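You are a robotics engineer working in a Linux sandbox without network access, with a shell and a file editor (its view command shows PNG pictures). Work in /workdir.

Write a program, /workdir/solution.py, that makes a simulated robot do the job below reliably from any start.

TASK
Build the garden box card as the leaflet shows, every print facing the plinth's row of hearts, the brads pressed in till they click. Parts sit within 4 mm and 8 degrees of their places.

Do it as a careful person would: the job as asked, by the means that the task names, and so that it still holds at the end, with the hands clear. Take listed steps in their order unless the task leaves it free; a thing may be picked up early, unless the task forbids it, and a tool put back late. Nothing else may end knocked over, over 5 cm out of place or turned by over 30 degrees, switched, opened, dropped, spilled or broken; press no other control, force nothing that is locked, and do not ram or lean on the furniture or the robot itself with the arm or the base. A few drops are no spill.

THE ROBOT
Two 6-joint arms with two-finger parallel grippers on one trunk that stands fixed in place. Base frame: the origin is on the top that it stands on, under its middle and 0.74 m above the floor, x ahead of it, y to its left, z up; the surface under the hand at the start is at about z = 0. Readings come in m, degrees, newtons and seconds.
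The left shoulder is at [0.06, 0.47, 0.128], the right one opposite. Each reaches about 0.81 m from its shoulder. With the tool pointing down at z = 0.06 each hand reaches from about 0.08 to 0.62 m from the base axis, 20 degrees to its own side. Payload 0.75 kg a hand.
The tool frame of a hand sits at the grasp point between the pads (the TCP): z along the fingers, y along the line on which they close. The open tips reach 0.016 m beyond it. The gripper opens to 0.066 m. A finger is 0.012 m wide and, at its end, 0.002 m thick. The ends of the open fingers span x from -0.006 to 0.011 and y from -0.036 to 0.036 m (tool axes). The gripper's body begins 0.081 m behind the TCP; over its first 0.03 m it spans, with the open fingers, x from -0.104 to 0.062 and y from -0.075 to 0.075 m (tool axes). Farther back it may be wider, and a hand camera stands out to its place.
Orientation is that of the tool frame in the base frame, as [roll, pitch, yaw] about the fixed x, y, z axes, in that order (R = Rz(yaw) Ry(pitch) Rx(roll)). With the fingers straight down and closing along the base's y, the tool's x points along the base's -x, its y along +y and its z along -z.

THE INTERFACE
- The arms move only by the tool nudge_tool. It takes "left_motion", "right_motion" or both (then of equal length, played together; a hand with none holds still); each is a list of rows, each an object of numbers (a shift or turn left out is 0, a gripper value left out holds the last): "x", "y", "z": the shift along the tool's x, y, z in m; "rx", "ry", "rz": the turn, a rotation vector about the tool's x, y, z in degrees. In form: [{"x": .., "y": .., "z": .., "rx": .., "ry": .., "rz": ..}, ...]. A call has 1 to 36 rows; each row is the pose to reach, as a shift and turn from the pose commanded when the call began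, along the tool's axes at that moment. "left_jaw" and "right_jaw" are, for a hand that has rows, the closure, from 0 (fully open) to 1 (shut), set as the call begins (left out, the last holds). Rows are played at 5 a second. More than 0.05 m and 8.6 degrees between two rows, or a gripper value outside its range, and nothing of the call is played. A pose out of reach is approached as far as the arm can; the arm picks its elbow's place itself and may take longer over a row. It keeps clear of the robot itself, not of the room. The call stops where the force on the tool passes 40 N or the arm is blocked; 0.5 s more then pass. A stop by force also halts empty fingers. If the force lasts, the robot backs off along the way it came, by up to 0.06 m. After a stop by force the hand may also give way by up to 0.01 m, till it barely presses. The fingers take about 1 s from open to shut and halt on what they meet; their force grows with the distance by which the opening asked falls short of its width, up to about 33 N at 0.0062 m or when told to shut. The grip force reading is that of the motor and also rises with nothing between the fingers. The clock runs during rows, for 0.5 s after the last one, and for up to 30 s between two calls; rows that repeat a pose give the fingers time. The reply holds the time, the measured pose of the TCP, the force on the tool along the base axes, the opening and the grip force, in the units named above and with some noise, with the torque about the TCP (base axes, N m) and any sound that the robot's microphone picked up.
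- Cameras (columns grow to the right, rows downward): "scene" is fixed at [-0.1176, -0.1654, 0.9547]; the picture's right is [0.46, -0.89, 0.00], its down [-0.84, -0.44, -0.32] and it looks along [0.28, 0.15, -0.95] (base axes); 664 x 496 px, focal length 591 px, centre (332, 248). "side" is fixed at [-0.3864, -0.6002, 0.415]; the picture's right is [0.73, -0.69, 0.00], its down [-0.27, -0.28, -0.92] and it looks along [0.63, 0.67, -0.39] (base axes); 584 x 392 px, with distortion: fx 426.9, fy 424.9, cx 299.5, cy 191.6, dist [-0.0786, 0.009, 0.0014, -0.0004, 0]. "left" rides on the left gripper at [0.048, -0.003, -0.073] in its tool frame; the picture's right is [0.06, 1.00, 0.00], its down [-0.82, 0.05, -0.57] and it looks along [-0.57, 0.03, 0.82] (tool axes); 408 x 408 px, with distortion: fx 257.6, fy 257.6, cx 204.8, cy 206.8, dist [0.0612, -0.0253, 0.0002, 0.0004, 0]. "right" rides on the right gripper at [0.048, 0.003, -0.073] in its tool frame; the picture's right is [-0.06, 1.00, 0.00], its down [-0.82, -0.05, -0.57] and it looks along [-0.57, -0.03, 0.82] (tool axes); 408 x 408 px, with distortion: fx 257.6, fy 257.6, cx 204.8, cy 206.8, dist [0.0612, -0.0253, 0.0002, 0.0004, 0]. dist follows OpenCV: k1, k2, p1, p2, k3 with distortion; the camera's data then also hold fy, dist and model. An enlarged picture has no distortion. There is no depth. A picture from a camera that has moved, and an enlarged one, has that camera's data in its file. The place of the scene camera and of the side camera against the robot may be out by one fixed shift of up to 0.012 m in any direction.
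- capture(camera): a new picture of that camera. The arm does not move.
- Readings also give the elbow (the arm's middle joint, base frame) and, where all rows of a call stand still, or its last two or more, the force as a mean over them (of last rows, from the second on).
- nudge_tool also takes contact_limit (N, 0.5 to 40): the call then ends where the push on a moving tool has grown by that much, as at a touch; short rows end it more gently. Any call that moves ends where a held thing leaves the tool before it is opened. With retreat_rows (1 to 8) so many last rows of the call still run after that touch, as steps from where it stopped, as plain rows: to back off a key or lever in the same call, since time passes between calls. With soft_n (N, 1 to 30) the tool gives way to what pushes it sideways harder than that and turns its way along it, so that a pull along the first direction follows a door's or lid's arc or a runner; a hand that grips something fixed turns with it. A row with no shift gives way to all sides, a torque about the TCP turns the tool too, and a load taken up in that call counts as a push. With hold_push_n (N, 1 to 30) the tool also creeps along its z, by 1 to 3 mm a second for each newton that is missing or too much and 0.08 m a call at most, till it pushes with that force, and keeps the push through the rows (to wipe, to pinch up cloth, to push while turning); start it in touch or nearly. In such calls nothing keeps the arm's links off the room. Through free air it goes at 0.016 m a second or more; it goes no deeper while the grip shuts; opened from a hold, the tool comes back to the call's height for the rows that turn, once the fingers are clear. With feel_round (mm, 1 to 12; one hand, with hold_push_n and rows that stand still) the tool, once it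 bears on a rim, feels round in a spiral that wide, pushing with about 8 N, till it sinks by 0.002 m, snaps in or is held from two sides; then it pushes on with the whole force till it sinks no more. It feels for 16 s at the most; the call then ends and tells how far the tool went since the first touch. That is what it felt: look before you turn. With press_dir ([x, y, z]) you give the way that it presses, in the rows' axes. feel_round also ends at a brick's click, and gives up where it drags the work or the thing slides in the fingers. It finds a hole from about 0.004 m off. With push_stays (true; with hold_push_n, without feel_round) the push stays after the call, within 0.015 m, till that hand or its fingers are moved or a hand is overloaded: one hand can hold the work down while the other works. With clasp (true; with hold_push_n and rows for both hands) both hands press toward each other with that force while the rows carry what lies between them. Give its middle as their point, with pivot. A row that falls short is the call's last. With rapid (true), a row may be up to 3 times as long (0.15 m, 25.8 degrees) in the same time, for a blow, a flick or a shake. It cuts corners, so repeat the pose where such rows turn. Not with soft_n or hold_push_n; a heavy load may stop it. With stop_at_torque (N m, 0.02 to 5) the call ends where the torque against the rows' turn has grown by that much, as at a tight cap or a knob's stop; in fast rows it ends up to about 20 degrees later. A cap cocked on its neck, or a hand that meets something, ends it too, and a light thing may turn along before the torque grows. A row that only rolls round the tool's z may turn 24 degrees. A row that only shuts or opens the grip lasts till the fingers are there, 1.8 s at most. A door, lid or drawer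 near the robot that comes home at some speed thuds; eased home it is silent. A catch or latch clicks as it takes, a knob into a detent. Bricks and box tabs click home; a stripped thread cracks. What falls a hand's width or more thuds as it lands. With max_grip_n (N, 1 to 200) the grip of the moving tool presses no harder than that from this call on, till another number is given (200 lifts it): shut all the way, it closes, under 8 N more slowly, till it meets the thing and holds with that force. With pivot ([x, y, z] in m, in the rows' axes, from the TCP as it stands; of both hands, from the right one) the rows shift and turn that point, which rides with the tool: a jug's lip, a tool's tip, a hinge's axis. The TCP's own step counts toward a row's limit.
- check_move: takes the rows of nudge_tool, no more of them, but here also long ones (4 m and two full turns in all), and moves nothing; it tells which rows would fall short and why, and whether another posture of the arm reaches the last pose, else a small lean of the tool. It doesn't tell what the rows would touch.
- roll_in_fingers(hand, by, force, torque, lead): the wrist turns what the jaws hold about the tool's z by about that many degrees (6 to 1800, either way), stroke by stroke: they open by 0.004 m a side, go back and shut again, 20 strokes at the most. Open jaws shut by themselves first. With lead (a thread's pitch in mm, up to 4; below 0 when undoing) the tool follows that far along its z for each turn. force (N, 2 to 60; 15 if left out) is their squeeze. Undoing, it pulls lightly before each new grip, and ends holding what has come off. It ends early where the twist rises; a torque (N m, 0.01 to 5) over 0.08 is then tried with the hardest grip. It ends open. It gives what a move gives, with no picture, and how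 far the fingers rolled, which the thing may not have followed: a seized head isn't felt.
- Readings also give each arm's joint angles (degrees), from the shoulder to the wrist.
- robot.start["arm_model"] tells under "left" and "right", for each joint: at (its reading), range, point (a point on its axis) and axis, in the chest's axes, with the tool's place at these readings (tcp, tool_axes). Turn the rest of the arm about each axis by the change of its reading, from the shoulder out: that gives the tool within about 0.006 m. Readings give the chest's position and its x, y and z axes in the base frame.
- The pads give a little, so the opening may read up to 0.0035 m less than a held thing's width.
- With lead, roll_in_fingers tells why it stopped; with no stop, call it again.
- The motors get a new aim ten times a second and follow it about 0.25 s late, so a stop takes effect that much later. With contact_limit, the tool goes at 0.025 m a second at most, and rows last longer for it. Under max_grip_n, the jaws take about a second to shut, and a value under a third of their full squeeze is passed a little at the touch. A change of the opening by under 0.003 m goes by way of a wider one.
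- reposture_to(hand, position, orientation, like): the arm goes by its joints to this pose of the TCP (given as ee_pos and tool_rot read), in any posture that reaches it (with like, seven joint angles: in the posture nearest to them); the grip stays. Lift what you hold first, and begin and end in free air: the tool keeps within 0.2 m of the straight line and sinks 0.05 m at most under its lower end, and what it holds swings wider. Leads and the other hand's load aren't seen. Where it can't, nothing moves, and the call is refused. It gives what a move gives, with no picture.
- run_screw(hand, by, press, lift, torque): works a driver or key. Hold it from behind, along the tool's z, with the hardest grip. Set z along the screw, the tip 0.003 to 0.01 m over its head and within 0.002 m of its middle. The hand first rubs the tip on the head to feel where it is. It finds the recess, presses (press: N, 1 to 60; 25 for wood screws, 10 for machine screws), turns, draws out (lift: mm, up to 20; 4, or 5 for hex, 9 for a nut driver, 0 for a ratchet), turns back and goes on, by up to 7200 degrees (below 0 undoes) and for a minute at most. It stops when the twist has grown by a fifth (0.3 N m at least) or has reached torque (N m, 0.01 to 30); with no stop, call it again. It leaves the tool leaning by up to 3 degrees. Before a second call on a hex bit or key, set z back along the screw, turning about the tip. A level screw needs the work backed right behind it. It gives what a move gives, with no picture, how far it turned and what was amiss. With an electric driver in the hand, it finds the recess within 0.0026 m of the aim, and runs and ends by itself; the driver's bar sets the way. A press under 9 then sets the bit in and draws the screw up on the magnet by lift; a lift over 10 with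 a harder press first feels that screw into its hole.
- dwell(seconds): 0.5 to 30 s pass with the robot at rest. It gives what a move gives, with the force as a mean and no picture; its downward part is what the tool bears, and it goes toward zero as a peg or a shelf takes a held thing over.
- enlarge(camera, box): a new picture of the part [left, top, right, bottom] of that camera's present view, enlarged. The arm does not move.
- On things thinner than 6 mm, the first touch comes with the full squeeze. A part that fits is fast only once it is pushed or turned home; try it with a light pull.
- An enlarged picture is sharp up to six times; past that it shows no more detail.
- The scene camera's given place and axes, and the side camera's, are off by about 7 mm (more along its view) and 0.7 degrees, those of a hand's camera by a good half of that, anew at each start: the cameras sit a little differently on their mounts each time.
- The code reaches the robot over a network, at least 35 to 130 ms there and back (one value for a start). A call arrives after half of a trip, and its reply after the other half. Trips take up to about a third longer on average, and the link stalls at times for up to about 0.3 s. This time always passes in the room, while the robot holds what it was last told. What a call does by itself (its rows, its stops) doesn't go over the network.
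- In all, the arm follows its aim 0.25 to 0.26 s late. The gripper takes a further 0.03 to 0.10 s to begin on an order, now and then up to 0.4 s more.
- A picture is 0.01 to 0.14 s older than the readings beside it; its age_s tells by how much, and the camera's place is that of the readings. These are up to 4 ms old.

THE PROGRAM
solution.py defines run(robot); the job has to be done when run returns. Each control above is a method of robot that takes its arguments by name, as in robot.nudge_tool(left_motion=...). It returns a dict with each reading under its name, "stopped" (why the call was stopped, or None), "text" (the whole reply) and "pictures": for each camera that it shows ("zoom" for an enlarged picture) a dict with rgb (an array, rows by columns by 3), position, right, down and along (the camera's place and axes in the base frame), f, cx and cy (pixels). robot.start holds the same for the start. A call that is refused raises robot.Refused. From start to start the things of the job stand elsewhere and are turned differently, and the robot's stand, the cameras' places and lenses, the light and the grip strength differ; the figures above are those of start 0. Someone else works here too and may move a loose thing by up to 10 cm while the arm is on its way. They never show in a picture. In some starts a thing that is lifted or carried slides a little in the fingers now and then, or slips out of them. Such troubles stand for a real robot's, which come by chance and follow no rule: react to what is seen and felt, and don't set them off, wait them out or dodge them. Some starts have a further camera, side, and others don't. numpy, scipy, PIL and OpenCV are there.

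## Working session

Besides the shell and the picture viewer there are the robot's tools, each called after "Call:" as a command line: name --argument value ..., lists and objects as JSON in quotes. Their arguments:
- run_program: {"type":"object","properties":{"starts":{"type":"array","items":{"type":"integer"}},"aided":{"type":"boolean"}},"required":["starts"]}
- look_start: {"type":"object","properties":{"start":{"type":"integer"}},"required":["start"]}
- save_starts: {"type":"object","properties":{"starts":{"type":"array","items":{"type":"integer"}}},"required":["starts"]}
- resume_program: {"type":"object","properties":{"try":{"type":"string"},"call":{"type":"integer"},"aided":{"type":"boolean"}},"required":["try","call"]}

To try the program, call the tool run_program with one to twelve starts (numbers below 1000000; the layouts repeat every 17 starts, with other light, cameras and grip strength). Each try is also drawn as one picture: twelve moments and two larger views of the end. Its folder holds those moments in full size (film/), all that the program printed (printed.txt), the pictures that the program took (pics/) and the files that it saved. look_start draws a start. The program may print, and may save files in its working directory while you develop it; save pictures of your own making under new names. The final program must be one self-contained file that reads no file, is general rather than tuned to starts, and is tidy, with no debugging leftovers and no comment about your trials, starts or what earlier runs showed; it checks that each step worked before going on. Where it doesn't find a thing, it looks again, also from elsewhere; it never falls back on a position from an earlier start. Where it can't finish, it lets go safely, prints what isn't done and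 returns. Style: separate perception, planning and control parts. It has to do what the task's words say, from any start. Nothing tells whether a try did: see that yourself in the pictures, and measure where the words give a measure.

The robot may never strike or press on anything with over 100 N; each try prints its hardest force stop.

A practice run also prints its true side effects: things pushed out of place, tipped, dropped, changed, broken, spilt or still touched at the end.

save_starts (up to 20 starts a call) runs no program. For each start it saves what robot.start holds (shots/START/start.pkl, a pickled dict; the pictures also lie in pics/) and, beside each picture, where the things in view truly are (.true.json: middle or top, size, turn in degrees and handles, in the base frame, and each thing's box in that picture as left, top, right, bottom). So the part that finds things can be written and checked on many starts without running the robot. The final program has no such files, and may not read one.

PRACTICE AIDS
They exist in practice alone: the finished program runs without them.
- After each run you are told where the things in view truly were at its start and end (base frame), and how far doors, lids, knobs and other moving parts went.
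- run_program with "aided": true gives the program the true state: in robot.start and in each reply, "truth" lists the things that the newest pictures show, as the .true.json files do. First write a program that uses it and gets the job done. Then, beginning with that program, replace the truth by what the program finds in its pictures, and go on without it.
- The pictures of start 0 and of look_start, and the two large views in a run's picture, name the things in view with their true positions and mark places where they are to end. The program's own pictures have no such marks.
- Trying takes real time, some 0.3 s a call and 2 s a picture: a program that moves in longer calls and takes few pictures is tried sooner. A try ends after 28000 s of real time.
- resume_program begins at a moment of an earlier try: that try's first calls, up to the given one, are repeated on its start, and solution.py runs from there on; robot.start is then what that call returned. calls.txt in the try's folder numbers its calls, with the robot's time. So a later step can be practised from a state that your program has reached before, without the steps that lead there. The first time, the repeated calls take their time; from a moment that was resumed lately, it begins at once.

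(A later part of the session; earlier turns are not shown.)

Call:
run_program --starts '[53,54,58,60,61,63,64,65,66,67,69,72]' --aided false

```text
start 53: the program ran to its end; ended at 1208 s after 683 calls; force stops 0; side effects: none; picture: runs/027_start53/film.png
truly, at the start (base frame, m): slotted plinth middle [0.202, 0.071, 0.009], turned -27.0 degrees; sky panel middle [0.169, 0.311, 0.065], turned -86.0 degrees; tree cut-out middle [0.254, -0.205, 0.057], turned -90.0 degrees; cloud cut-out middle [0.254, -0.275, 0.058], turned -90.0 degrees; sun cut-out middle [0.254, -0.135, 0.062], turned -90.0 degrees; hill strip middle [0.129, 0.308, 0.038], turned -86.0 degrees; pink flower cut-out middle [0.2, -0.231, 0.041], turned -90.0 degrees; orange flower cut-out middle [0.2, -0.283, 0.044], turned -90.0 degrees; butterfly cut-out middle [0.2, -0.179, 0.047], turned -90.0 degrees; red flower cut-out middle [0.2, -0.127, 0.039], turned -90.0 degrees; meadow strip middle [0.087, 0.305, 0.028], turned -86.0 degrees; hello banner middle [0.045, 0.302, 0.022], turned -86.0 degrees; dotted side wall middle [0.212, 0.314, 0.071], turned -86.0 degrees; dotted side wall middle [0.254, 0.317, 0.071], turned -86.0 degrees; roof strip middle [0.114, -0.205, 0.03], turned -90.0 degrees; pink brad middle [0.082, -0.068, 0.009], turned 167.0 degrees
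truly, at the end (base frame, m): slotted plinth middle [0.187, 0.06, 0.009], turned -89.0 degrees; sky panel middle [0.244, 0.061, 0.063], turned -89.0 degrees; tree cut-out middle [0.219, 0.104, 0.055], turned -89.0 degrees; cloud cut-out middle [0.22, 0.06, 0.056], turned -89.0 degrees; sun cut-out middle [0.221, 0.017, 0.06], turned -89.0 degrees; hill strip middle [0.198, 0.06, 0.036], turned -89.0 degrees; pink flower cut-out middle [0.175, 0.111, 0.039], turned -89.0 degrees; orange flower cut-out middle [0.176, 0.076, 0.042], turned -89.0 degrees; butterfly cut-out middle [0.176, 0.042, 0.045], turned -89.0 degrees; red flower cut-out middle [0.177, 0.008, 0.037], turned -89.0 degrees; meadow strip middle [0.154, 0.059, 0.026], turned -89.0 degrees; hello banner middle [0.132, 0.06, 0.02], turned -89.0 degrees; dotted side wall middle [0.186, 0.134, 0.069], turned -179.0 degrees; dotted side wall middle [0.188, -0.014, 0.069], turned 1.0 degrees; roof strip middle [0.187, 0.06, 0.128], turned -89.0 degrees; pink brad middle [0.186, 0.105, 0.131], turned 137.0 degrees
end 683 1208 2019

start 54: the program ran to its end; ended at 1045 s after 625 calls; force stops 0; side effects: none; picture: runs/027_start54/film.png
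truly, at the start (base frame, m): slotted plinth middle [0.173, 0.005, 0.009], turned -13.0 degrees; sky panel middle [0.17, 0.265, 0.065], turned -90.0 degrees; tree cut-out middle [0.25, -0.265, 0.057], turned -88.0 degrees; cloud cut-out middle [0.252, -0.335, 0.058], turned -88.0 degrees; sun cut-out middle [0.247, -0.196, 0.062], turned -88.0 degrees; hill strip middle [0.129, 0.265, 0.038], turned -90.0 degrees; pink flower cut-out middle [0.197, -0.294, 0.041], turned -88.0 degrees; orange flower cut-out middle [0.199, -0.346, 0.044], turned -88.0 degrees; butterfly cut-out middle [0.195, -0.242, 0.047], turned -88.0 degrees; red flower cut-out middle [0.193, -0.19, 0.039], turned -88.0 degrees; meadow strip middle [0.087, 0.265, 0.028], turned -90.0 degrees; hello banner middle [0.045, 0.265, 0.022], turned -90.0 degrees; dotted side wall middle [0.213, 0.265, 0.071], turned -90.0 degrees; dotted side wall middle [0.255, 0.265, 0.071], turned -90.0 degrees; roof strip middle [0.11, -0.271, 0.03], turned -88.0 degrees; pink brad middle [0.09, -0.119, 0.009], turned 135.0 degrees
truly, at the end (base frame, m): slotted plinth middle [0.189, 0.056, 0.009], turned -91.0 degrees; sky panel middle [0.244, 0.056, 0.063], turned -91.0 degrees; tree cut-out middle [0.221, 0.099, 0.055], turned -91.0 degrees; cloud cut-out middle [0.222, 0.055, 0.056], turned -91.0 degrees; sun cut-out middle [0.222, 0.011, 0.06], turned -90.0 degrees; hill strip middle [0.2, 0.056, 0.036], turned -91.0 degrees; pink flower cut-out middle [0.179, 0.107, 0.039], turned -91.0 degrees; orange flower cut-out middle [0.178, 0.073, 0.042], turned -90.0 degrees; butterfly cut-out middle [0.178, 0.039, 0.045], turned -90.0 degrees; red flower cut-out middle [0.178, 0.005, 0.037], turned -91.0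 degrees; meadow strip middle [0.156, 0.056, 0.026], turned -91.0 degrees; hello banner middle [0.134, 0.057, 0.02], turned -91.0 degrees; dotted side wall middle [0.19, 0.13, 0.069], turned 179.0 degrees; dotted side wall middle [0.189, -0.018, 0.069], turned 179.0 degrees; roof strip middle [0.19, 0.056, 0.128], turned 89.0 degrees; pink brad middle [0.19, 0.011, 0.131], turned 44.0 degrees
end 625 1045 1763

start 58: the program ran to its end; ended at 1016 s after 620 calls; force stops 0; side effects: none; picture: runs/027_start58/film.png
truly, at the start (base frame, m): slotted plinth middle [0.201, 0.049, 0.009], turned 141.0 degrees; sky panel middle [0.162, 0.258, 0.065], turned -93.0 degrees; tree cut-out middle [0.249, -0.268, 0.057], turned -88.0 degrees; cloud cut-out middle [0.251, -0.338, 0.058], turned -88.0 degrees; sun cut-out middle [0.246, -0.198, 0.062], turned -88.0 degrees; hill strip middle [0.122, 0.26, 0.038], turned -93.0 degrees; pink flower cut-out middle [0.196, -0.296, 0.041], turned -88.0 degrees; orange flower cut-out middle [0.198, -0.348, 0.044], turned -88.0 degrees; butterfly cut-out middle [0.194, -0.244, 0.047], turned -88.0 degrees; red flower cut-out middle [0.192, -0.192, 0.039], turned -88.0 degrees; meadow strip middle [0.08, 0.262, 0.028], turned -93.0 degrees; hello banner middle [0.038, 0.265, 0.022], turned -93.0 degrees; dotted side wall middle [0.206, 0.256, 0.071], turned -93.0 degrees; dotted side wall middle [0.248, 0.253, 0.071], turned -93.0 degrees; roof strip middle [0.109, -0.273, 0.03], turned -88.0 degrees; pink brad middle [0.222, -0.112, 0.009], turned -76.0 degrees
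truly, at the end (base frame, m): slotted plinth middle [0.19, 0.06, 0.009], turned -89.0 degrees; sky panel middle [0.245, 0.06, 0.063], turned -89.0 degrees; tree cut-out middle [0.221, 0.104, 0.055], turned -89.0 degrees; cloud cut-out middle [0.223, 0.06, 0.056], turned -89.0 degrees; sun cut-out middle [0.224, 0.016, 0.06], turned -89.0 degrees; hill strip middle [0.201, 0.06, 0.036], turned -89.0 degrees; pink flower cut-out middle [0.179, 0.111, 0.039], turned -89.0 degrees; orange flower cut-out middle [0.179, 0.076, 0.042], turned -89.0 degrees; butterfly cut-out middle [0.179, 0.043, 0.045], turned -89.0 degrees; red flower cut-out middle [0.18, 0.008, 0.037], turned -89.0 degrees; meadow strip middle [0.157, 0.06, 0.026], turned -89.0 degrees; hello banner middle [0.135, 0.06, 0.02], turned -89.0 degrees; dotted side wall middle [0.189, 0.134, 0.069], turned -179.0 degrees; dotted side wall middle [0.191, -0.014, 0.069], turned -179.0 degrees; roof strip middle [0.19, 0.06, 0.128], turned 90.0 degrees; pink brad middle [0.19, 0.015, 0.131], turned -107.0 degrees
end 620 1016 1688

start 60: the program ran to its end; ended at 1054 s after 649 calls; force stops 0; side effects: none; picture: runs/027_start60/film.png
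truly, at the start (base frame, m): slotted plinth middle [0.222, 0.046, 0.009], turned -171.0 degrees; sky panel middle [0.15, 0.261, 0.065], turned -89.0 degrees; tree cut-out middle [0.254, -0.255, 0.057], turned -90.0 degrees; cloud cut-out middle [0.254, -0.325, 0.058], turned -90.0 degrees; sun cut-out middle [0.254, -0.185, 0.062], turned -90.0 degrees; hill strip middle [0.11, 0.26, 0.038], turned -89.0 degrees; pink flower cut-out middle [0.2, -0.281, 0.041], turned -90.0 degrees; orange flower cut-out middle [0.2, -0.333, 0.044], turned -90.0 degrees; butterfly cut-out middle [0.2, -0.229, 0.047], turned -90.0 degrees; red flower cut-out middle [0.2, -0.177, 0.039], turned -90.0 degrees; meadow strip middle [0.068, 0.259, 0.028], turned -89.0 degrees; hello banner middle [0.026, 0.258, 0.022], turned -89.0 degrees; dotted side wall middle [0.194, 0.262, 0.071], turned -89.0 degrees; dotted side wall middle [0.236, 0.263, 0.071], turned -89.0 degrees; roof strip middle [0.114, -0.255, 0.03], turned -90.0 degrees; pink brad middle [0.308, -0.121, 0.009], turned 56.0 degrees
truly, at the end (base frame, m): slotted plinth middle [0.183, 0.058, 0.009], turned -90.0 degrees; sky panel middle [0.238, 0.059, 0.063], turned -90.0 degrees; tree cut-out middle [0.214, 0.102, 0.055], turned -90.0 degrees; cloud cut-out middle [0.215, 0.058, 0.056], turned -90.0 degrees; sun cut-out middle [0.216, 0.014, 0.06], turned -90.0 degrees; hill strip middle [0.194, 0.058, 0.036], turned -90.0 degrees; pink flower cut-out middle [0.172, 0.109, 0.039], turned -89.0 degrees; orange flower cut-out middle [0.172, 0.075, 0.042], turned -90.0 degrees; butterfly cut-out middle [0.172, 0.041, 0.045], turned -90.0 degrees; red flower cut-out middle [0.172, 0.008, 0.037], turned -90.0 degrees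; meadow strip middle [0.15, 0.058, 0.026], turned -90.0 degrees; hello banner middle [0.128, 0.059, 0.02], turned -90.0 degrees; dotted side wall middle [0.183, 0.132, 0.069], turned 180.0 degrees; dotted side wall middle [0.183, -0.016, 0.069], turned 180.0 degrees; roof strip middle [0.182, 0.058, 0.128], turned 90.0 degrees; pink brad middle [0.182, 0.013, 0.131], turned -12.0 degrees
end 649 1054 1750

start 61: the program ran to its end; ended at 1345 s after 793 calls; force stops 0; side effects: none; picture: runs/027_start61/film.png
truly, at the start (base frame, m): slotted plinth middle [0.218, -0.014, 0.009], turned 103.0 degrees; sky panel middle [0.156, 0.271, 0.065], turned -89.0 degrees; tree cut-out middle [0.254, -0.255, 0.057], turned -90.0 degrees; cloud cut-out middle [0.254, -0.325, 0.058], turned -90.0 degrees; sun cut-out middle [0.254, -0.185, 0.062], turned -90.0 degrees; hill strip middle [0.115, 0.271, 0.038], turned -89.0 degrees; pink flower cut-out middle [0.2, -0.281, 0.041], turned -90.0 degrees; orange flower cut-out middle [0.2, -0.333, 0.044], turned -90.0 degrees; butterfly cut-out middle [0.2, -0.229, 0.047], turned -90.0 degrees; red flower cut-out middle [0.2, -0.177, 0.039], turned -90.0 degrees; meadow strip middle [0.073, 0.27, 0.028], turned -89.0 degrees; hello banner middle [0.031, 0.269, 0.022], turned -89.0 degrees; dotted side wall middle [0.199, 0.272, 0.071], turned -89.0 degrees; dotted side wall middle [0.241, 0.273, 0.071], turned -89.0 degrees; roof strip middle [0.114, -0.255, 0.03], turned -90.0 degrees; pink brad middle [0.122, -0.111, 0.009], turned 25.0 degrees
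truly, at the end (base frame, m): slotted plinth middle [0.19, 0.054, 0.009], turned -92.0 degrees; sky panel middle [0.245, 0.053, 0.063], turned -92.0 degrees; tree cut-out middle [0.224, 0.097, 0.055], turned -92.0 degrees; cloud cut-out middle [0.223, 0.053, 0.056], turned -91.0 degrees; sun cut-out middle [0.221, 0.009, 0.06], turned -92.0 degrees; hill strip middle [0.201, 0.054, 0.036], turned -92.0 degrees; pink flower cut-out middle [0.181, 0.106, 0.039], turned -92.0 degrees; orange flower cut-out middle [0.179, 0.071, 0.042], turned -92.0 degrees; butterfly cut-out middle [0.179, 0.037, 0.045], turned -91.0 degrees; red flower cut-out middle [0.178, 0.003, 0.037], turned -92.0 degrees; meadow strip middle [0.157, 0.055, 0.026], turned -92.0 degrees; hello banner middle [0.135, 0.056, 0.02], turned -92.0 degrees; dotted side wall middle [0.193, 0.128, 0.069], turned 178.0 degrees; dotted side wall middle [0.188, -0.019, 0.069], turned 178.0 degrees; roof strip middle [0.19, 0.055, 0.128], turned 88.0 degrees; pink brad middle [0.188, 0.01, 0.131], turned -17.0 degrees
FAILED brad 3 Unreachable('a brad lies where it cannot be taken')
end 793 1345 2242

start 63: the program ran to its end; ended at 1034 s after 639 calls; force stops 0; side effects: none; picture: runs/027_start63/film.png
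truly, at the start (base frame, m): slotted plinth middle [0.207, 0.023, 0.009], turned 39.0 degrees; sky panel middle [0.173, 0.25, 0.065], turned -88.0 degrees; tree cut-out middle [0.254, -0.255, 0.057], turned -90.0 degrees; cloud cut-out middle [0.254, -0.325, 0.058], turned -90.0 degrees; sun cut-out middle [0.254, -0.185, 0.062], turned -90.0 degrees; hill strip middle [0.133, 0.249, 0.038], turned -88.0 degrees; pink flower cut-out middle [0.2, -0.281, 0.041], turned -90.0 degrees; orange flower cut-out middle [0.2, -0.333, 0.044], turned -90.0 degrees; butterfly cut-out middle [0.2, -0.229, 0.047], turned -90.0 degrees; red flower cut-out middle [0.2, -0.177, 0.039], turned -90.0 degrees; meadow strip middle [0.091, 0.247, 0.028], turned -88.0 degrees; hello banner middle [0.049, 0.246, 0.022], turned -88.0 degrees; dotted side wall middle [0.217, 0.252, 0.071], turned -88.0 degrees; dotted side wall middle [0.259, 0.253, 0.071], turned -88.0 degrees; roof strip middle [0.114, -0.255, 0.03], turned -90.0 degrees; pink brad middle [0.284, -0.395, 0.009], turned -24.0 degrees
truly, at the end (base frame, m): slotted plinth middle [0.19, 0.061, 0.009], turned -89.0 degrees; sky panel middle [0.245, 0.062, 0.063], turned -89.0 degrees; tree cut-out middle [0.221, 0.105, 0.055], turned -89.0 degrees; cloud cut-out middle [0.223, 0.061, 0.056], turned -89.0 degrees; sun cut-out middle [0.224, 0.017, 0.06], turned -89.0 degrees; hill strip middle [0.201, 0.061, 0.036], turned -89.0 degrees; pink flower cut-out middle [0.178, 0.112, 0.039], turned -89.0 degrees; orange flower cut-out middle [0.179, 0.078, 0.042], turned -89.0 degrees; butterfly cut-out middle [0.181, 0.044, 0.045], turned -89.0 degrees; red flower cut-out middle [0.18, 0.01, 0.037], turned -89.0 degrees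; meadow strip middle [0.157, 0.06, 0.026], turned -89.0 degrees; hello banner middle [0.135, 0.06, 0.02], turned -89.0 degrees; dotted side wall middle [0.19, 0.135, 0.069], turned -179.0 degrees; dotted side wall middle [0.192, -0.013, 0.069], turned -179.0 degrees; roof strip middle [0.191, 0.061, 0.128], turned 91.0 degrees; pink brad middle [0.191, 0.061, 0.131], turned 169.0 degrees
end 639 1034 1753

start 64: the program ran to its end; ended at 1021 s after 612 calls; force stops 0; side effects: none; picture: runs/027_start64/film.png
truly, at the start (base frame, m): slotted plinth middle [0.217, 0.003, 0.009], turned 89.0 degrees; sky panel middle [0.15, 0.269, 0.065], turned -91.0 degrees; tree cut-out middle [0.254, -0.255, 0.057], turned -90.0 degrees; cloud cut-out middle [0.254, -0.325, 0.058], turned -90.0 degrees; sun cut-out middle [0.254, -0.185, 0.062], turned -90.0 degrees; hill strip middle [0.109, 0.27, 0.038], turned -91.0 degrees; pink flower cut-out middle [0.2, -0.281, 0.041], turned -90.0 degrees; orange flower cut-out middle [0.2, -0.333, 0.044], turned -90.0 degrees; butterfly cut-out middle [0.2, -0.229, 0.047], turned -90.0 degrees; red flower cut-out middle [0.2, -0.177, 0.039], turned -90.0 degrees; meadow strip middle [0.067, 0.271, 0.028], turned -91.0 degrees; hello banner middle [0.025, 0.271, 0.022], turned -91.0 degrees; dotted side wall middle [0.193, 0.269, 0.071], turned -91.0 degrees; dotted side wall middle [0.235, 0.268, 0.071], turned -91.0 degrees; roof strip middle [0.114, -0.255, 0.03], turned -90.0 degrees; pink brad middle [0.32, -0.121, 0.009], turned -4.0 degrees
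truly, at the end (base frame, m): slotted plinth middle [0.19, 0.057, 0.009], turned -89.0 degrees; sky panel middle [0.245, 0.058, 0.063], turned -89.0 degrees; tree cut-out middle [0.22, 0.101, 0.055], turned -89.0 degrees; cloud cut-out middle [0.221, 0.057, 0.056], turned -89.0 degrees; sun cut-out middle [0.224, 0.013, 0.06], turned -89.0 degrees; hill strip middle [0.201, 0.057, 0.036], turned -89.0 degrees; pink flower cut-out middle [0.178, 0.107, 0.039], turned -89.0 degrees; orange flower cut-out middle [0.179, 0.073, 0.042], turned -89.0 degrees; butterfly cut-out middle [0.179, 0.039, 0.045], turned -89.0 degrees; red flower cut-out middle [0.18, 0.005, 0.037], turned -89.0 degrees; meadow strip middle [0.157, 0.056, 0.026], turned -89.0 degrees; hello banner middle [0.135, 0.056, 0.02], turned -89.0 degrees; dotted side wall middle [0.189, 0.131, 0.069], turned -179.0 degrees; dotted side wall middle [0.192, -0.017, 0.069], turned -179.0 degrees; roof strip middle [0.191, 0.057, 0.128], turned 91.0 degrees; pink brad middle [0.19, 0.102, 0.131], turned 132.0 degrees
end 612 1021 1719

start 65: the program ran to its end; ended at 1177 s after 671 calls; force stops 0; side effects: none; picture: runs/027_start65/film.png
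truly, at the start (base frame, m): slotted plinth middle [0.22, 0.065, 0.009], turned 14.0 degrees; sky panel middle [0.152, 0.264, 0.065], turned -88.0 degrees; tree cut-out middle [0.254, -0.255, 0.057], turned -90.0 degrees; cloud cut-out middle [0.254, -0.325, 0.058], turned -90.0 degrees; sun cut-out middle [0.254, -0.185, 0.062], turned -90.0 degrees; hill strip middle [0.112, 0.262, 0.038], turned -88.0 degrees; pink flower cut-out middle [0.2, -0.281, 0.041], turned -90.0 degrees; orange flower cut-out middle [0.2, -0.333, 0.044], turned -90.0 degrees; butterfly cut-out middle [0.2, -0.229, 0.047], turned -90.0 degrees; red flower cut-out middle [0.2, -0.177, 0.039], turned -90.0 degrees; meadow strip middle [0.07, 0.26, 0.028], turned -88.0 degrees; hello banner middle [0.028, 0.258, 0.022], turned -88.0 degrees; dotted side wall middle [0.196, 0.265, 0.071], turned -88.0 degrees; dotted side wall middle [0.237, 0.267, 0.071], turned -88.0 degrees; roof strip middle [0.114, -0.255, 0.03], turned -90.0 degrees; pink brad middle [0.295, -0.349, 0.009], turned 140.0 degrees
truly, at the end (base frame, m): slotted plinth middle [0.193, 0.061, 0.009], turned -88.0 degrees; sky panel middle [0.248, 0.063, 0.063], turned -88.0 degrees; tree cut-out middle [0.223, 0.106, 0.055], turned -88.0 degrees; cloud cut-out middle [0.226, 0.062, 0.056], turned -88.0 degrees; sun cut-out middle [0.227, 0.017, 0.06], turned -89.0 degrees; hill strip middle [0.204, 0.061, 0.036], turned -88.0 degrees; pink flower cut-out middle [0.181, 0.111, 0.039], turned -88.0 degrees; orange flower cut-out middle [0.181, 0.077, 0.042], turned -88.0 degrees; butterfly cut-out middle [0.183, 0.043, 0.045], turned -88.0 degrees; red flower cut-out middle [0.184, 0.009, 0.037], turned -88.0 degrees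; meadow strip middle [0.16, 0.06, 0.026], turned -88.0 degrees; hello banner middle [0.138, 0.059, 0.02], turned -88.0 degrees; dotted side wall middle [0.19, 0.135, 0.069], turned -178.0 degrees; dotted side wall middle [0.195, -0.013, 0.069], turned -178.0 degrees; roof strip middle [0.193, 0.061, 0.128], turned 92.0 degrees; pink brad middle [0.193, 0.061, 0.131], turned -8.0 degrees
end 671 1177 1932

start 66: the program ran to its end; ended at 1064 s after 633 calls; force stops 0; side effects: none; picture: runs/027_start66/film.png
truly, at the start (base frame, m): slotted plinth middle [0.217, 0.057, 0.009], turned 35.0 degrees; sky panel middle [0.17, 0.265, 0.065], turned -90.0 degrees; tree cut-out middle [0.254, -0.255, 0.057], turned -90.0 degrees; cloud cut-out middle [0.254, -0.325, 0.058], turned -90.0 degrees; sun cut-out middle [0.254, -0.185, 0.062], turned -90.0 degrees; hill strip middle [0.129, 0.265, 0.038], turned -90.0 degrees; pink flower cut-out middle [0.2, -0.281, 0.041], turned -90.0 degrees; orange flower cut-out middle [0.2, -0.333, 0.044], turned -90.0 degrees; butterfly cut-out middle [0.2, -0.229, 0.047], turned -90.0 degrees; red flower cut-out middle [0.2, -0.177, 0.039], turned -90.0 degrees; meadow strip middle [0.087, 0.265, 0.028], turned -90.0 degrees; hello banner middle [0.045, 0.265, 0.022], turned -90.0 degrees; dotted side wall middle [0.213, 0.265, 0.071], turned -90.0 degrees; dotted side wall middle [0.255, 0.265, 0.071], turned -90.0 degrees; roof strip middle [0.114, -0.255, 0.03], turned -90.0 degrees; pink brad middle [0.334, -0.326, 0.009], turned -53.0 degrees
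truly, at the end (base frame, m): slotted plinth middle [0.19, 0.059, 0.009], turned -90.0 degrees; sky panel middle [0.245, 0.059, 0.063], turned -90.0 degrees; tree cut-out middle [0.223, 0.102, 0.055], turned -90.0 degrees; cloud cut-out middle [0.223, 0.059, 0.056], turned -90.0 degrees; sun cut-out middle [0.223, 0.015, 0.06], turned -90.0 degrees; hill strip middle [0.201, 0.059, 0.036], turned -90.0 degrees; pink flower cut-out middle [0.179, 0.109, 0.039], turned -89.0 degrees; orange flower cut-out middle [0.179, 0.075, 0.042], turned -90.0 degrees; butterfly cut-out middle [0.179, 0.042, 0.045], turned -90.0 degrees; red flower cut-out middle [0.179, 0.007, 0.037], turned -90.0 degrees; meadow strip middle [0.157, 0.059, 0.026], turned -90.0 degrees; hello banner middle [0.135, 0.059, 0.02], turned -90.0 degrees; dotted side wall middle [0.19, 0.133, 0.069], turned 180.0 degrees; dotted side wall middle [0.19, -0.015, 0.069], turned -180.0 degrees; roof strip middle [0.191, 0.058, 0.128], turned -90.0 degrees; pink brad middle [0.191, 0.103, 0.131], turned 92.0 degrees
end 633 1064 1766

start 67: the program ran to its end; ended at 1088 s after 679 calls; force stops 0; side effects: none; picture: runs/027_start67/film.png
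truly, at the start (base frame, m): slotted plinth middle [0.191, 0.043, 0.009], turned -23.0 degrees; sky panel middle [0.169, 0.269, 0.065], turned -90.0 degrees; tree cut-out middle [0.254, -0.255, 0.057], turned -90.0 degrees; cloud cut-out middle [0.254, -0.325, 0.058], turned -90.0 degrees; sun cut-out middle [0.254, -0.185, 0.062], turned -90.0 degrees; hill strip middle [0.129, 0.269, 0.038], turned -90.0 degrees; pink flower cut-out middle [0.2, -0.281, 0.041], turned -90.0 degrees; orange flower cut-out middle [0.2, -0.333, 0.044], turned -90.0 degrees; butterfly cut-out middle [0.2, -0.229, 0.047], turned -90.0 degrees; red flower cut-out middle [0.2, -0.177, 0.039], turned -90.0 degrees; meadow strip middle [0.087, 0.268, 0.028], turned -90.0 degrees; hello banner middle [0.045, 0.268, 0.022], turned -90.0 degrees; dotted side wall middle [0.213, 0.269, 0.071], turned -90.0 degrees; dotted side wall middle [0.255, 0.27, 0.071], turned -90.0 degrees; roof strip middle [0.114, -0.255, 0.03], turned -90.0 degrees; pink brad middle [0.188, -0.083, 0.009], turned -9.0 degrees
truly, at the end (base frame, m): slotted plinth middle [0.195, 0.062, 0.009], turned -90.0 degrees; sky panel middle [0.25, 0.062, 0.063], turned -90.0 degrees; tree cut-out middle [0.226, 0.106, 0.055], turned -90.0 degrees; cloud cut-out middle [0.228, 0.061, 0.056], turned -90.0 degrees; sun cut-out middle [0.228, 0.017, 0.06], turned -90.0 degrees; hill strip middle [0.206, 0.061, 0.036], turned -90.0 degrees; pink flower cut-out middle [0.183, 0.112, 0.039], turned -90.0 degrees; orange flower cut-out middle [0.183, 0.078, 0.042], turned -90.0 degrees; butterfly cut-out middle [0.184, 0.045, 0.045], turned -89.0 degrees; red flower cut-out middle [0.184, 0.011, 0.037], turned -90.0 degrees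; meadow strip middle [0.162, 0.061, 0.026], turned -90.0 degrees; hello banner middle [0.139, 0.062, 0.02], turned -90.0 degrees; dotted side wall middle [0.194, 0.136, 0.069], turned -180.0 degrees; dotted side wall middle [0.194, -0.012, 0.069], turned -180.0 degrees; roof strip middle [0.194, 0.062, 0.128], turned 90.0 degrees; pink brad middle [0.194, 0.017, 0.131], turned -123.0 degrees
end 679 1088 1845

start 69: the program ran to its end; ended at 1054 s after 670 calls; force stops 0; side effects: none; picture: runs/027_start69/film.png
truly, at the start (base frame, m): slotted plinth middle [0.2, 0.042, 0.009], turned 38.0 degrees; sky panel middle [0.159, 0.256, 0.065], turned -86.0 degrees; tree cut-out middle [0.248, -0.257, 0.057], turned -87.0 degrees; cloud cut-out middle [0.251, -0.327, 0.058], turned -87.0 degrees; sun cut-out middle [0.244, -0.187, 0.062], turned -87.0 degrees; hill strip middle [0.118, 0.253, 0.038], turned -86.0 degrees; pink flower cut-out middle [0.195, -0.285, 0.041], turned -87.0 degrees; orange flower cut-out middle [0.197, -0.337, 0.044], turned -87.0 degrees; butterfly cut-out middle [0.193, -0.233, 0.047], turned -87.0 degrees; red flower cut-out middle [0.19, -0.181, 0.039], turned -87.0 degrees; meadow strip middle [0.076, 0.25, 0.028], turned -86.0 degrees; hello banner middle [0.035, 0.247, 0.022], turned -86.0 degrees; dotted side wall middle [0.202, 0.259, 0.071], turned -86.0 degrees; dotted side wall middle [0.244, 0.262, 0.071], turned -86.0 degrees; roof strip middle [0.108, -0.263, 0.03], turned -87.0 degrees; pink brad middle [0.25, -0.413, 0.009], turned -30.0 degrees
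truly, at the end (base frame, m): slotted plinth middle [0.186, 0.06, 0.009], turned -91.0 degrees; sky panel middle [0.241, 0.06, 0.063], turned -91.0 degrees; tree cut-out middle [0.219, 0.104, 0.055], turned -91.0 degrees; cloud cut-out middle [0.221, 0.06, 0.056], turned -91.0 degrees; sun cut-out middle [0.219, 0.015, 0.06], turned -91.0 degrees; hill strip middle [0.197, 0.06, 0.036], turned -91.0 degrees; pink flower cut-out middle [0.176, 0.111, 0.039], turned -91.0 degrees; orange flower cut-out middle [0.175, 0.077, 0.042], turned -91.0 degrees; butterfly cut-out middle [0.175, 0.043, 0.045], turned -91.0 degrees; red flower cut-out middle [0.174, 0.009, 0.037], turned -91.0 degrees; meadow strip middle [0.153, 0.06, 0.026], turned -91.0 degrees; hello banner middle [0.131, 0.061, 0.02], turned -91.0 degrees; dotted side wall middle [0.187, 0.134, 0.069], turned 179.0 degrees; dotted side wall middle [0.185, -0.014, 0.069], turned 179.0 degrees; roof strip middle [0.187, 0.061, 0.128], turned -91.0 degrees; pink brad middle [0.187, 0.061, 0.131], turned 119.0 degrees
end 670 1054 1828

start 72: the program ran to its end; ended at 1002 s after 629 calls; force stops 0; side effects: none; picture: runs/027_start72/film.png
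truly, at the start (base frame, m): slotted plinth middle [0.215, 0.03, 0.009], turned 74.0 degrees; sky panel middle [0.167, 0.272, 0.065], turned -87.0 degrees; tree cut-out middle [0.254, -0.257, 0.057], turned -90.0 degrees; cloud cut-out middle [0.254, -0.327, 0.058], turned -90.0 degrees; sun cut-out middle [0.253, -0.187, 0.062], turned -90.0 degrees; hill strip middle [0.126, 0.27, 0.038], turned -87.0 degrees; pink flower cut-out middle [0.2, -0.283, 0.041], turned -90.0 degrees; orange flower cut-out middle [0.2, -0.335, 0.044], turned -90.0 degrees; butterfly cut-out middle [0.199, -0.231, 0.047], turned -90.0 degrees; red flower cut-out middle [0.199, -0.179, 0.039], turned -90.0 degrees; meadow strip middle [0.084, 0.268, 0.028], turned -87.0 degrees; hello banner middle [0.042, 0.266, 0.022], turned -87.0 degrees; dotted side wall middle [0.21, 0.274, 0.071], turned -87.0 degrees; dotted side wall middle [0.252, 0.276, 0.071], turned -87.0 degrees; roof strip middle [0.114, -0.258, 0.03], turned -90.0 degrees; pink brad middle [-0.003, 0.138, 0.009], turned -119.0 degrees
truly, at the end (base frame, m): slotted plinth middle [0.186, 0.061, 0.009], turned -89.0 degrees; sky panel middle [0.243, 0.062, 0.063], turned -89.0 degrees; tree cut-out middle [0.216, 0.105, 0.055], turned -89.0 degrees; cloud cut-out middle [0.219, 0.061, 0.056], turned -89.0 degrees; sun cut-out middle [0.219, 0.017, 0.06], turned -89.0 degrees; hill strip middle [0.197, 0.061, 0.036], turned -89.0 degrees; pink flower cut-out middle [0.174, 0.112, 0.039], turned -89.0 degrees; orange flower cut-out middle [0.175, 0.077, 0.042], turned -89.0 degrees; butterfly cut-out middle [0.175, 0.044, 0.045], turned -89.0 degrees; red flower cut-out middle [0.175, 0.009, 0.037], turned -89.0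 degrees; meadow strip middle [0.153, 0.06, 0.026], turned -89.0 degrees; hello banner middle [0.131, 0.061, 0.02], turned -89.0 degrees; dotted side wall middle [0.185, 0.135, 0.069], turned -179.0 degrees; dotted side wall middle [0.187, -0.013, 0.069], turned -180.0 degrees; roof strip middle [0.187, 0.061, 0.128], turned 91.0 degrees; pink brad middle [0.186, 0.106, 0.131], turned -147.0 degrees
end 629 1002 1703
```

```bash
cd /workdir && grep -E "==|bradplan|LOST|BACKOFF|STOPPED|spots|gap|sight" runs/027_start61/log.txt | awk '/== turning/,/== sky/' | cut -c1-150 | grep -v "gap left" | head -20; echo ...; grep -E "==|bradplan|LOST|BACKOFF|STOPPED|spots|gap.*\[0.0\]|sight" runs/027_start61/log.txt | awk '/== brad 2/,0' | cut -c1-150 | head -40
```

```text
  31 == turning the plinth sim 62 real 97
  33   sight left [83.3 41.8 11.0] {0: (0, 0.952), 44: (350, 0.913), 90: (50, 0.863), 180: (0, 0.811)}
  35   sight left [83.3 41.8 11.0] {0: (0, 0.936), 44: (120, 0.931), 180: (0, 0.849), 90: (150, 0.812)}
  35   bradplan right angle -10 at [83.1 38.7 8.0] axis [-0.01  0.    1.  ] REST [50.0 -90.0 8.0][0. 0. 1.] 3.3s
  49   gap right [0.0] [16.1] 33.0
  50   touch right err [-0.4 -1.6 -4.4] F [-0.4, 0.6, -2.5] gap 0.0161
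  55   touch right err [0.1 0.3 -0.6] F [0.0, 0.5, 1.7] gap 0.0161
  56   gap right [31.0] [31.1] 0.1
  57   touch right err [-0.6 0.9 0.7] F [-0.7, 0.0, -1.6] gap 0.0311
  66   touch left err [-0.1 1.1 -0.4] F [0.3, -0.1, 2.4] gap 0.0419
  70   touch left err [-0.7 -1.5 -0.4] F [2.3, -4.3, 4.9] gap 0.0408
  71   touch left err [-0.0 0.2 0.0] F [-1.3, 2.0, -1.7] gap 0.0416
  72   touch left err [-0.2 -1.7 0.8] F [1.9, -4.7, 4.6] gap 0.0444
  73   touch left err [1.1 -0.0 1.7] F [-0.6, 5.1, 2.5] gap 0.0528
  74   touch left err [-1.0 2.3 -7.3] F [0.8, -3.5, -1.5] gap 0.0524
  76   touch left err [0.6 -0.9 -2.8] F [-0.6, 0.5, -2.0] gap 0.0524
  86   touch left err [-1.1 -0.3 -0.3] F [0.0, -0.8, 2.2] gap 0.042
  89   touch left err [1.0 -1.3 -0.1] F [2.7, -5.9, 0.5] gap 0.0407
  90   touch left err [-0.0 0.3 -0.1] F [0.6, -0.5, 0.8] gap 0.0421
  91   touch left err [-1.5 -0.6 0.5] F [-0.7, 2.8, 0.4] gap 0.0437
...
 715 == brad 2 sim 1174 real 2001
 719   sight right [122.2 -109.1 11.0] {180: (0, 1.011), 44: (200, 0.927), 0: (0, 0.908), 90: (220, 0.874)}
 721   sight right [122.2 -109.1 11.0] {180: (0, 1.029), 44: (320, 0.945), 0: (0, 0.908), 90: (300, 0.897)}
 721   bradplan right angle -145 at [121.6 -109.2 9.9] axis [-0.  0. -1.] REST [145.6 -180.0 28.7][ 0.98  0.   -0.17] 13.3s
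 729   gap right [0.0] [16.4] 32.9
 741   sight right [145.6 -180.0 29.6] {90: (0, 1.053), 44: (340, 0.961), 0: (0, 0.799), 180: (0, 0.759)}
 744   sight right [145.6 -180.0 29.6] {90: (10, 0.958), 44: (190, 0.778), 0: (0, 0.687), 180: (0, 0.664)}
 744   bradplan right angle -45 at [143.3 -177.5 27.6] axis [ 1.   -0.   -0.04] hole 45 spin 119 0.1s
 753   gap right [0.0] [16.3] 32.4
 777 == brad 3 sim 1301 real 2191
 780   spots [56.3 -22.3 11.0] all 1
 782   sight right [56.3 -22.3 11.0] {44: (220, 0.945), 90: (230, 0.936), 0: (0, 0.916), 180: (0, 0.859)}
 785   sight right [56.3 -22.3 11.0] {44: (280, 0.963), 0: (0, 0.942), 90: (310, 0.891), 180: (0, 0.829)}
```

View /workdir/runs/027_start61/film.png

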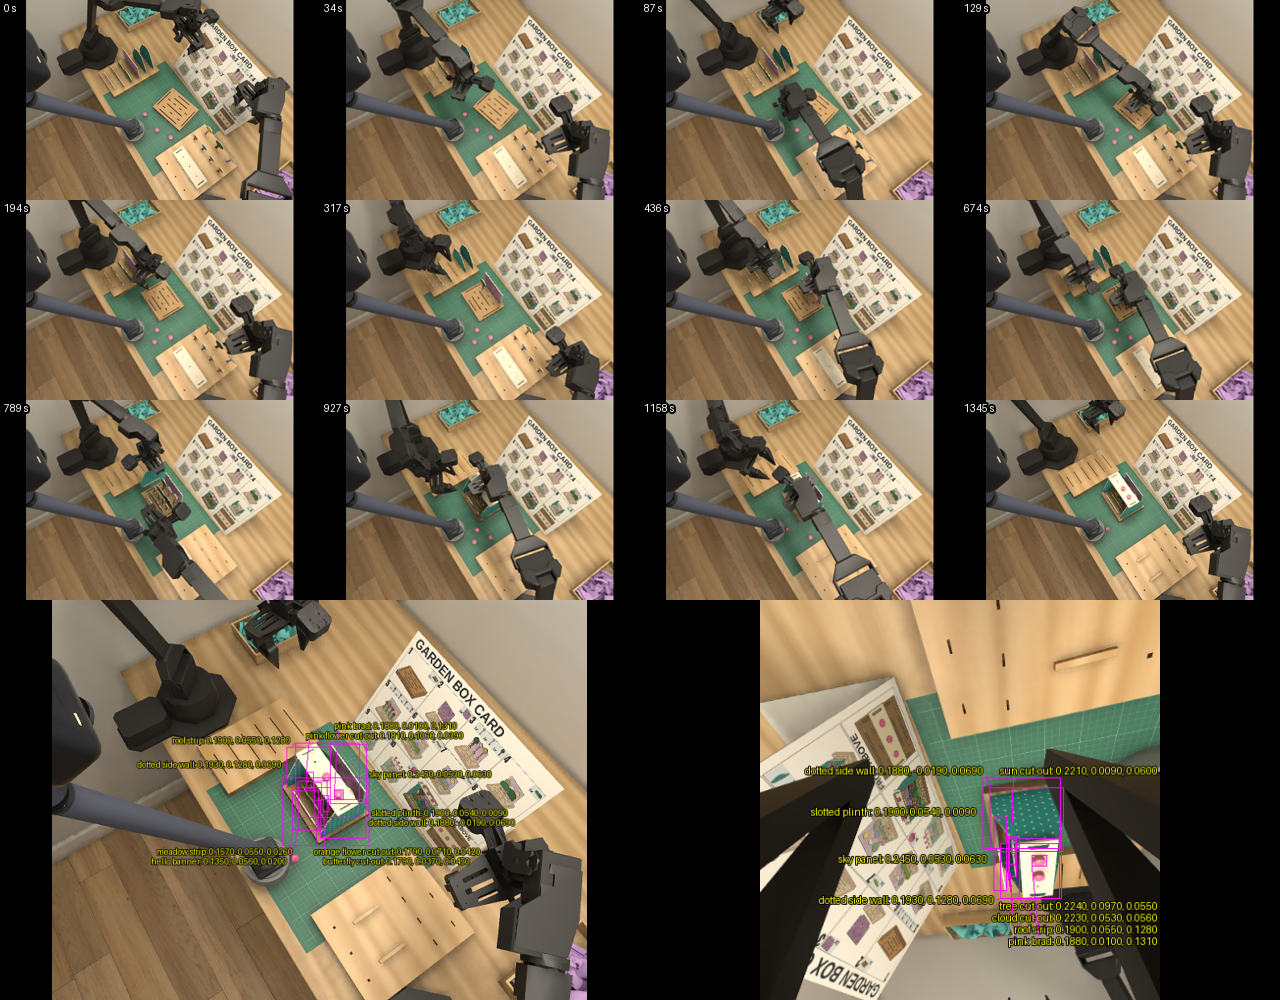

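```bash
cd /workdir && ls && wc -l src/* && cat src/f3_brads.py
```

```text
__pycache__
an.py
arm1.py
body.py
body_probe1.py
build.py
dev.py
dr.py
dr.sh
drill1.txt
drill2.txt
drill3.txt
e1.py
e2.py
ed.py
fit0.py
fs.py
ins.py
ins2.py
kin.py
lg.py
lg.sh
lib0.py
mk.sh
mk1.sh
mock.py
off.py
pics
plot.py
pr.py
pr2.py
pr3.py
pr4.py
pr5.py
rep.py
roofs.py
runs
sheet.py
shots
slips.py
solution.py
src
src_013
start0
t1.py
t10.py
t11.py
t12.py
t13.py
t14.py
t15.py
t16.py
t17.py
t18.py
t19.py
t2.py
t20.py
t21.py
t22.py
t23.py
t24.py
t25.py
t26.py
t3.py
t30.py
t31.py
t32.py
t33.py
t34.py
t4.py
t5.py
t6.py
t7.py
t8.py
t9.py
tile.py
truth.py
u.py
v
why.py
   114 src/a_geometry.py
   290 src/b_models.py
   314 src/c_perception.py
    83 src/d2_brads.py
    85 src/d3_fallen.py
   248 src/d_world.py
    60 src/e_kin.py
   135 src/f2_grips.py
   145 src/f3_brads.py
   130 src/f4_rescue.py
   250 src/f_plan.py
   212 src/g_control.py
   700 src/h_job.py
  2766 total
def roof_grip(planner, missed):
    """Which way round the roof is taken (0 or pi), and the tool's pose on it for holding it by its long edges."""
    world = planner.world
    roof, goal = world.roof, world.plinth.pose() @ ROOF_ON_WALLS
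    goals = [goal, raised(goal, 0.04)] \
        + [raised(goal, 0.02) @ shift(x=6 * MM * sign) @ turn(y=4.5 * DEG * sign) for sign in (1, -1)]
    obstacles = Obstacles(world, planner.hand, MAX_GAP, world.with_load(roof), alone=True)
    swings = (0,) if roof.parent is world.plinth else (0, np.pi)
    options = [((tilt / 30) ** 2 + (10.5 - depth) + abs(along) / 4,
                (swing, shift(along * MM, 0, -depth * MM) @ at_tips(tool_axes(yaw, tilt * DEG))))
               for swing, yaw, tilt, depth, along in itertools.product(
                   swings, (0, np.pi), range(-30, 41, 5), (10.5, 6.5, 3.5), (0, 20, -20, 40, -40))]

    def further(option):
        source, grip = roof.pose() @ turn(z=option[0]), option[1]
        postures = planner.postures([pose @ grip for pose in [source, raised(source, 0.04)] + goals])
        if min((obstacles.clearance(angles, 5 * MM) for angles in postures), default=0) < 3 * MM:
            return np.inf
        return planner.mean_strain(postures) + 2 * misses(source @ grip, missed)

    best = cheapest(options, further, 0)[1]
    if best is None:
        raise Unreachable("no grip on the roof suits both its place and its seat")
    return best


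def wall_tabs(world):
    """Where the tabs on top of the two walls are, in the plinth's frame."""
    return np.array([apply(world.cards[name].value, (0, 114 * MM, 0)) for name in WALLS])


def over_walls(world, end, height, other_height, aside=0.0):
    """The roof's pose with the slot at one end over its wall's tab, and its ends at these heights above home."""
    tabs = wall_tabs(world)
    span = tabs[1] - tabs[0]
    axes = turn(z=np.arctan2(span[1], span[0])) @ turn(y=(other_height - height) / (2 * ROOF_SLOTS[end, 0]))
    place = shift(tabs[end, 0] + aside, tabs[end, 1], height) @ ROOF_ON_WALLS
    return world.plinth.pose() @ place @ axes @ shift(*-ROOF_SLOTS[end])


def brad_grip(angle):
    """The tool's pose in a brad's frame, leaning from its axis by `angle` degrees about the closing line.

    The fingertips stay above the head's underside, and above the table however the brad rests.
    """
    beyond, height = (np.interp(abs(angle), (0, 30, 45, 60, 90, 135, 180), values) * MM
                      for values in ((0, 1.5, 2, 2.5, 4.5, 2, 0), (1.8, 3.9, 4.8, 5.5, 4, 4.5, 7)))
    return shift(-np.sign(angle) * beyond, 0, height) @ at_tips(tool_axes(0, angle * DEG))


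class BradPlan:
    """Which arm takes a loose brad, with what grip, and where it brings it.

    `seat` is the brad's pose in the roof. If no grip suits both the way it rests and one of the
    holes, `seat` is None, and the brad is first set down at `rest`, where it is easier to take.
    Tool poses like those that have `missed` before are shunned.
    """

    OPEN, RELEASED = 31 * MM, 25 * MM
    STEEPEST = 55        # degrees between hand and brad with which it can still be put into the roof

    def __init__(self, planners, brad, holes, missed):
        self.world, self.holes, self.missed, self.seats = planners[0].world, holes, missed, {}
        self.obstacles = {planner: Obstacles(self.world, planner.hand, self.OPEN, [brad], alone=True)
                          for planner in planners}
        self.seat = self.rest = None
        pick = self.direct(brad.pose())[1]
        if pick:
            self.seat = self.best_seat(*pick[:2])[1]
        else:
            pick, self.rest = self.indirect(brad.pose())
        planner, self.angle, self.source = pick
        self.side, self.grip = planner.hand.side, brad_grip(self.angle)

    def cost(self, planner, angle, pose):
        """How awkward it is to come down on a brad at this pose with that grip."""
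        tool = pose @ brad_grip(angle)
        postures = planner.postures([tool, raised(tool, 0.035)])
        room = min((self.obstacles[planner].clearance(angles, 6 * MM) for angles in postures), default=0) / MM
        if room < 1.5:
            return np.inf
        return planner.mean_strain(postures) + max(0, 7 - room) / 2 + max(0, 4 - room) + 2 * misses(tool, self.missed)

    @staticmethod
    def turned(pose):
        """The brad's pose, turned about its axis so that its y is level, with its lean in degrees."""
        axis = pose[:3, 2]
        yaws = np.arange(24) * 15 * DEG if abs(axis[2]) > 0.95 else np.arctan2(axis[1], axis[0]) + np.array([0, np.pi])
        for yaw in yaws:
            lean = np.arctan2(axis[0] * np.cos(yaw) + axis[1] * np.sin(yaw), axis[2])
            yield flat(*pose[:3, 3], yaw) @ turn(y=lean), 5 * round(lean / DEG / 5)

    def picks(self, pose):
        """The ways of taking a brad, as (planner, grip angle, the brad's pose for that grip) with a cost."""
        return [((tilt / 40) ** 2, (planner, (tilt - lean + 180) % 360 - 180, source)) for planner, (source, lean), tilt
                in itertools.product(self.obstacles, self.turned(pose), (-45, -35, -20, -10, 0, 10, 20, 35, 45))]

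    def best_seat(self, planner, angle):
        if (planner, angle) not in self.seats:
            seats = [(0, flat(x, 0, 0, spin * DEG)) for x in self.holes for spin in range(0, 360, 20)]
            self.seats[planner, angle] = cheapest(
                seats, lambda seat: self.cost(planner, angle, self.world.roof.pose() @ seat))
        return self.seats[planner, angle]

    def direct(self, pose):
        def further(pick):
            cost = self.cost(*pick)
            return cost if cost == np.inf else cost + self.best_seat(*pick[:2])[0]

        return cheapest([(cost + (pick[1] / 35) ** 2, pick) for cost, pick in self.picks(pose)
                         if self.holes and abs(pick[1]) <= self.STEEPEST], further)

    def indirect(self, pose):
        rated = sorted(((cost + self.cost(*pick), pick) for cost, pick in self.picks(pose)), key=lambda pair: -pair[0])
        picks = {pick[:2]: (cost, pick) for cost, pick in rated if cost < np.inf}.values()
        options = []
        for (x, y, level), (penalty, lean), yaw, (cost, pick) in itertools.product(
                self.free_places(), ((0, 0), (0.5, 44), (0.5, -44), (3, 90), (3, -90), (4, 100), (4, -100)),
                np.arange(12) * 30 * DEG, picks):
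            tilt = (pick[1] + lean + 180) % 360 - 180
            if abs(tilt) <= 46:
                way = norm(pose[:2, 3] - (x, y))
                options.append((cost + penalty + (tilt / 40) ** 2 + 2 * way, (pick, (x, y, level, lean * DEG, yaw))))

        def further(option):
            pick, rest = option[0], brad_at_rest(*option[1])
            cost = self.cost(*pick[:2], rest)
            onward = cost < np.inf and self.holes and abs(rest[2, 2]) < 0.95
            return cost + min(self.direct(rest)[0] / 2, 4) if onward else cost

        best = cheapest(options, further)[1]
        if best is None:
            raise Unreachable("a brad lies where it cannot be taken")
        return best[0], brad_at_rest(*best[1])

    def free_places(self):
        """Level places away from the plinth that have room for a brad, as x, y and height."""
        world = self.world
        around = 24 * MM * np.array([(1, 1, 0), (1, -1, 0), (-1, 1, 0), (-1, -1, 0)])
        for place in block(np.arange(0.05, 0.36, 0.05), np.arange(-0.36, 0.3, 0.045), [0]):
            levels = [world.level_at(corner) for corner in place + around]
            props = abs(apply(inv(world.racks["right"].pose() @ ROOF_ON_RACK), place)[:2]) < (0.07, 0.05)
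            if np.ptp(levels) < 2 * MM and norm(place[:2] - WORK_PLACE[:2, 3]) > WORK_RADIUS + 0.02 \
                    and not props.all() and all(norm(place[:2] - spot[:2]) > 0.045 for spot in world.spots):
                yield place[0], place[1], levels[0]
```

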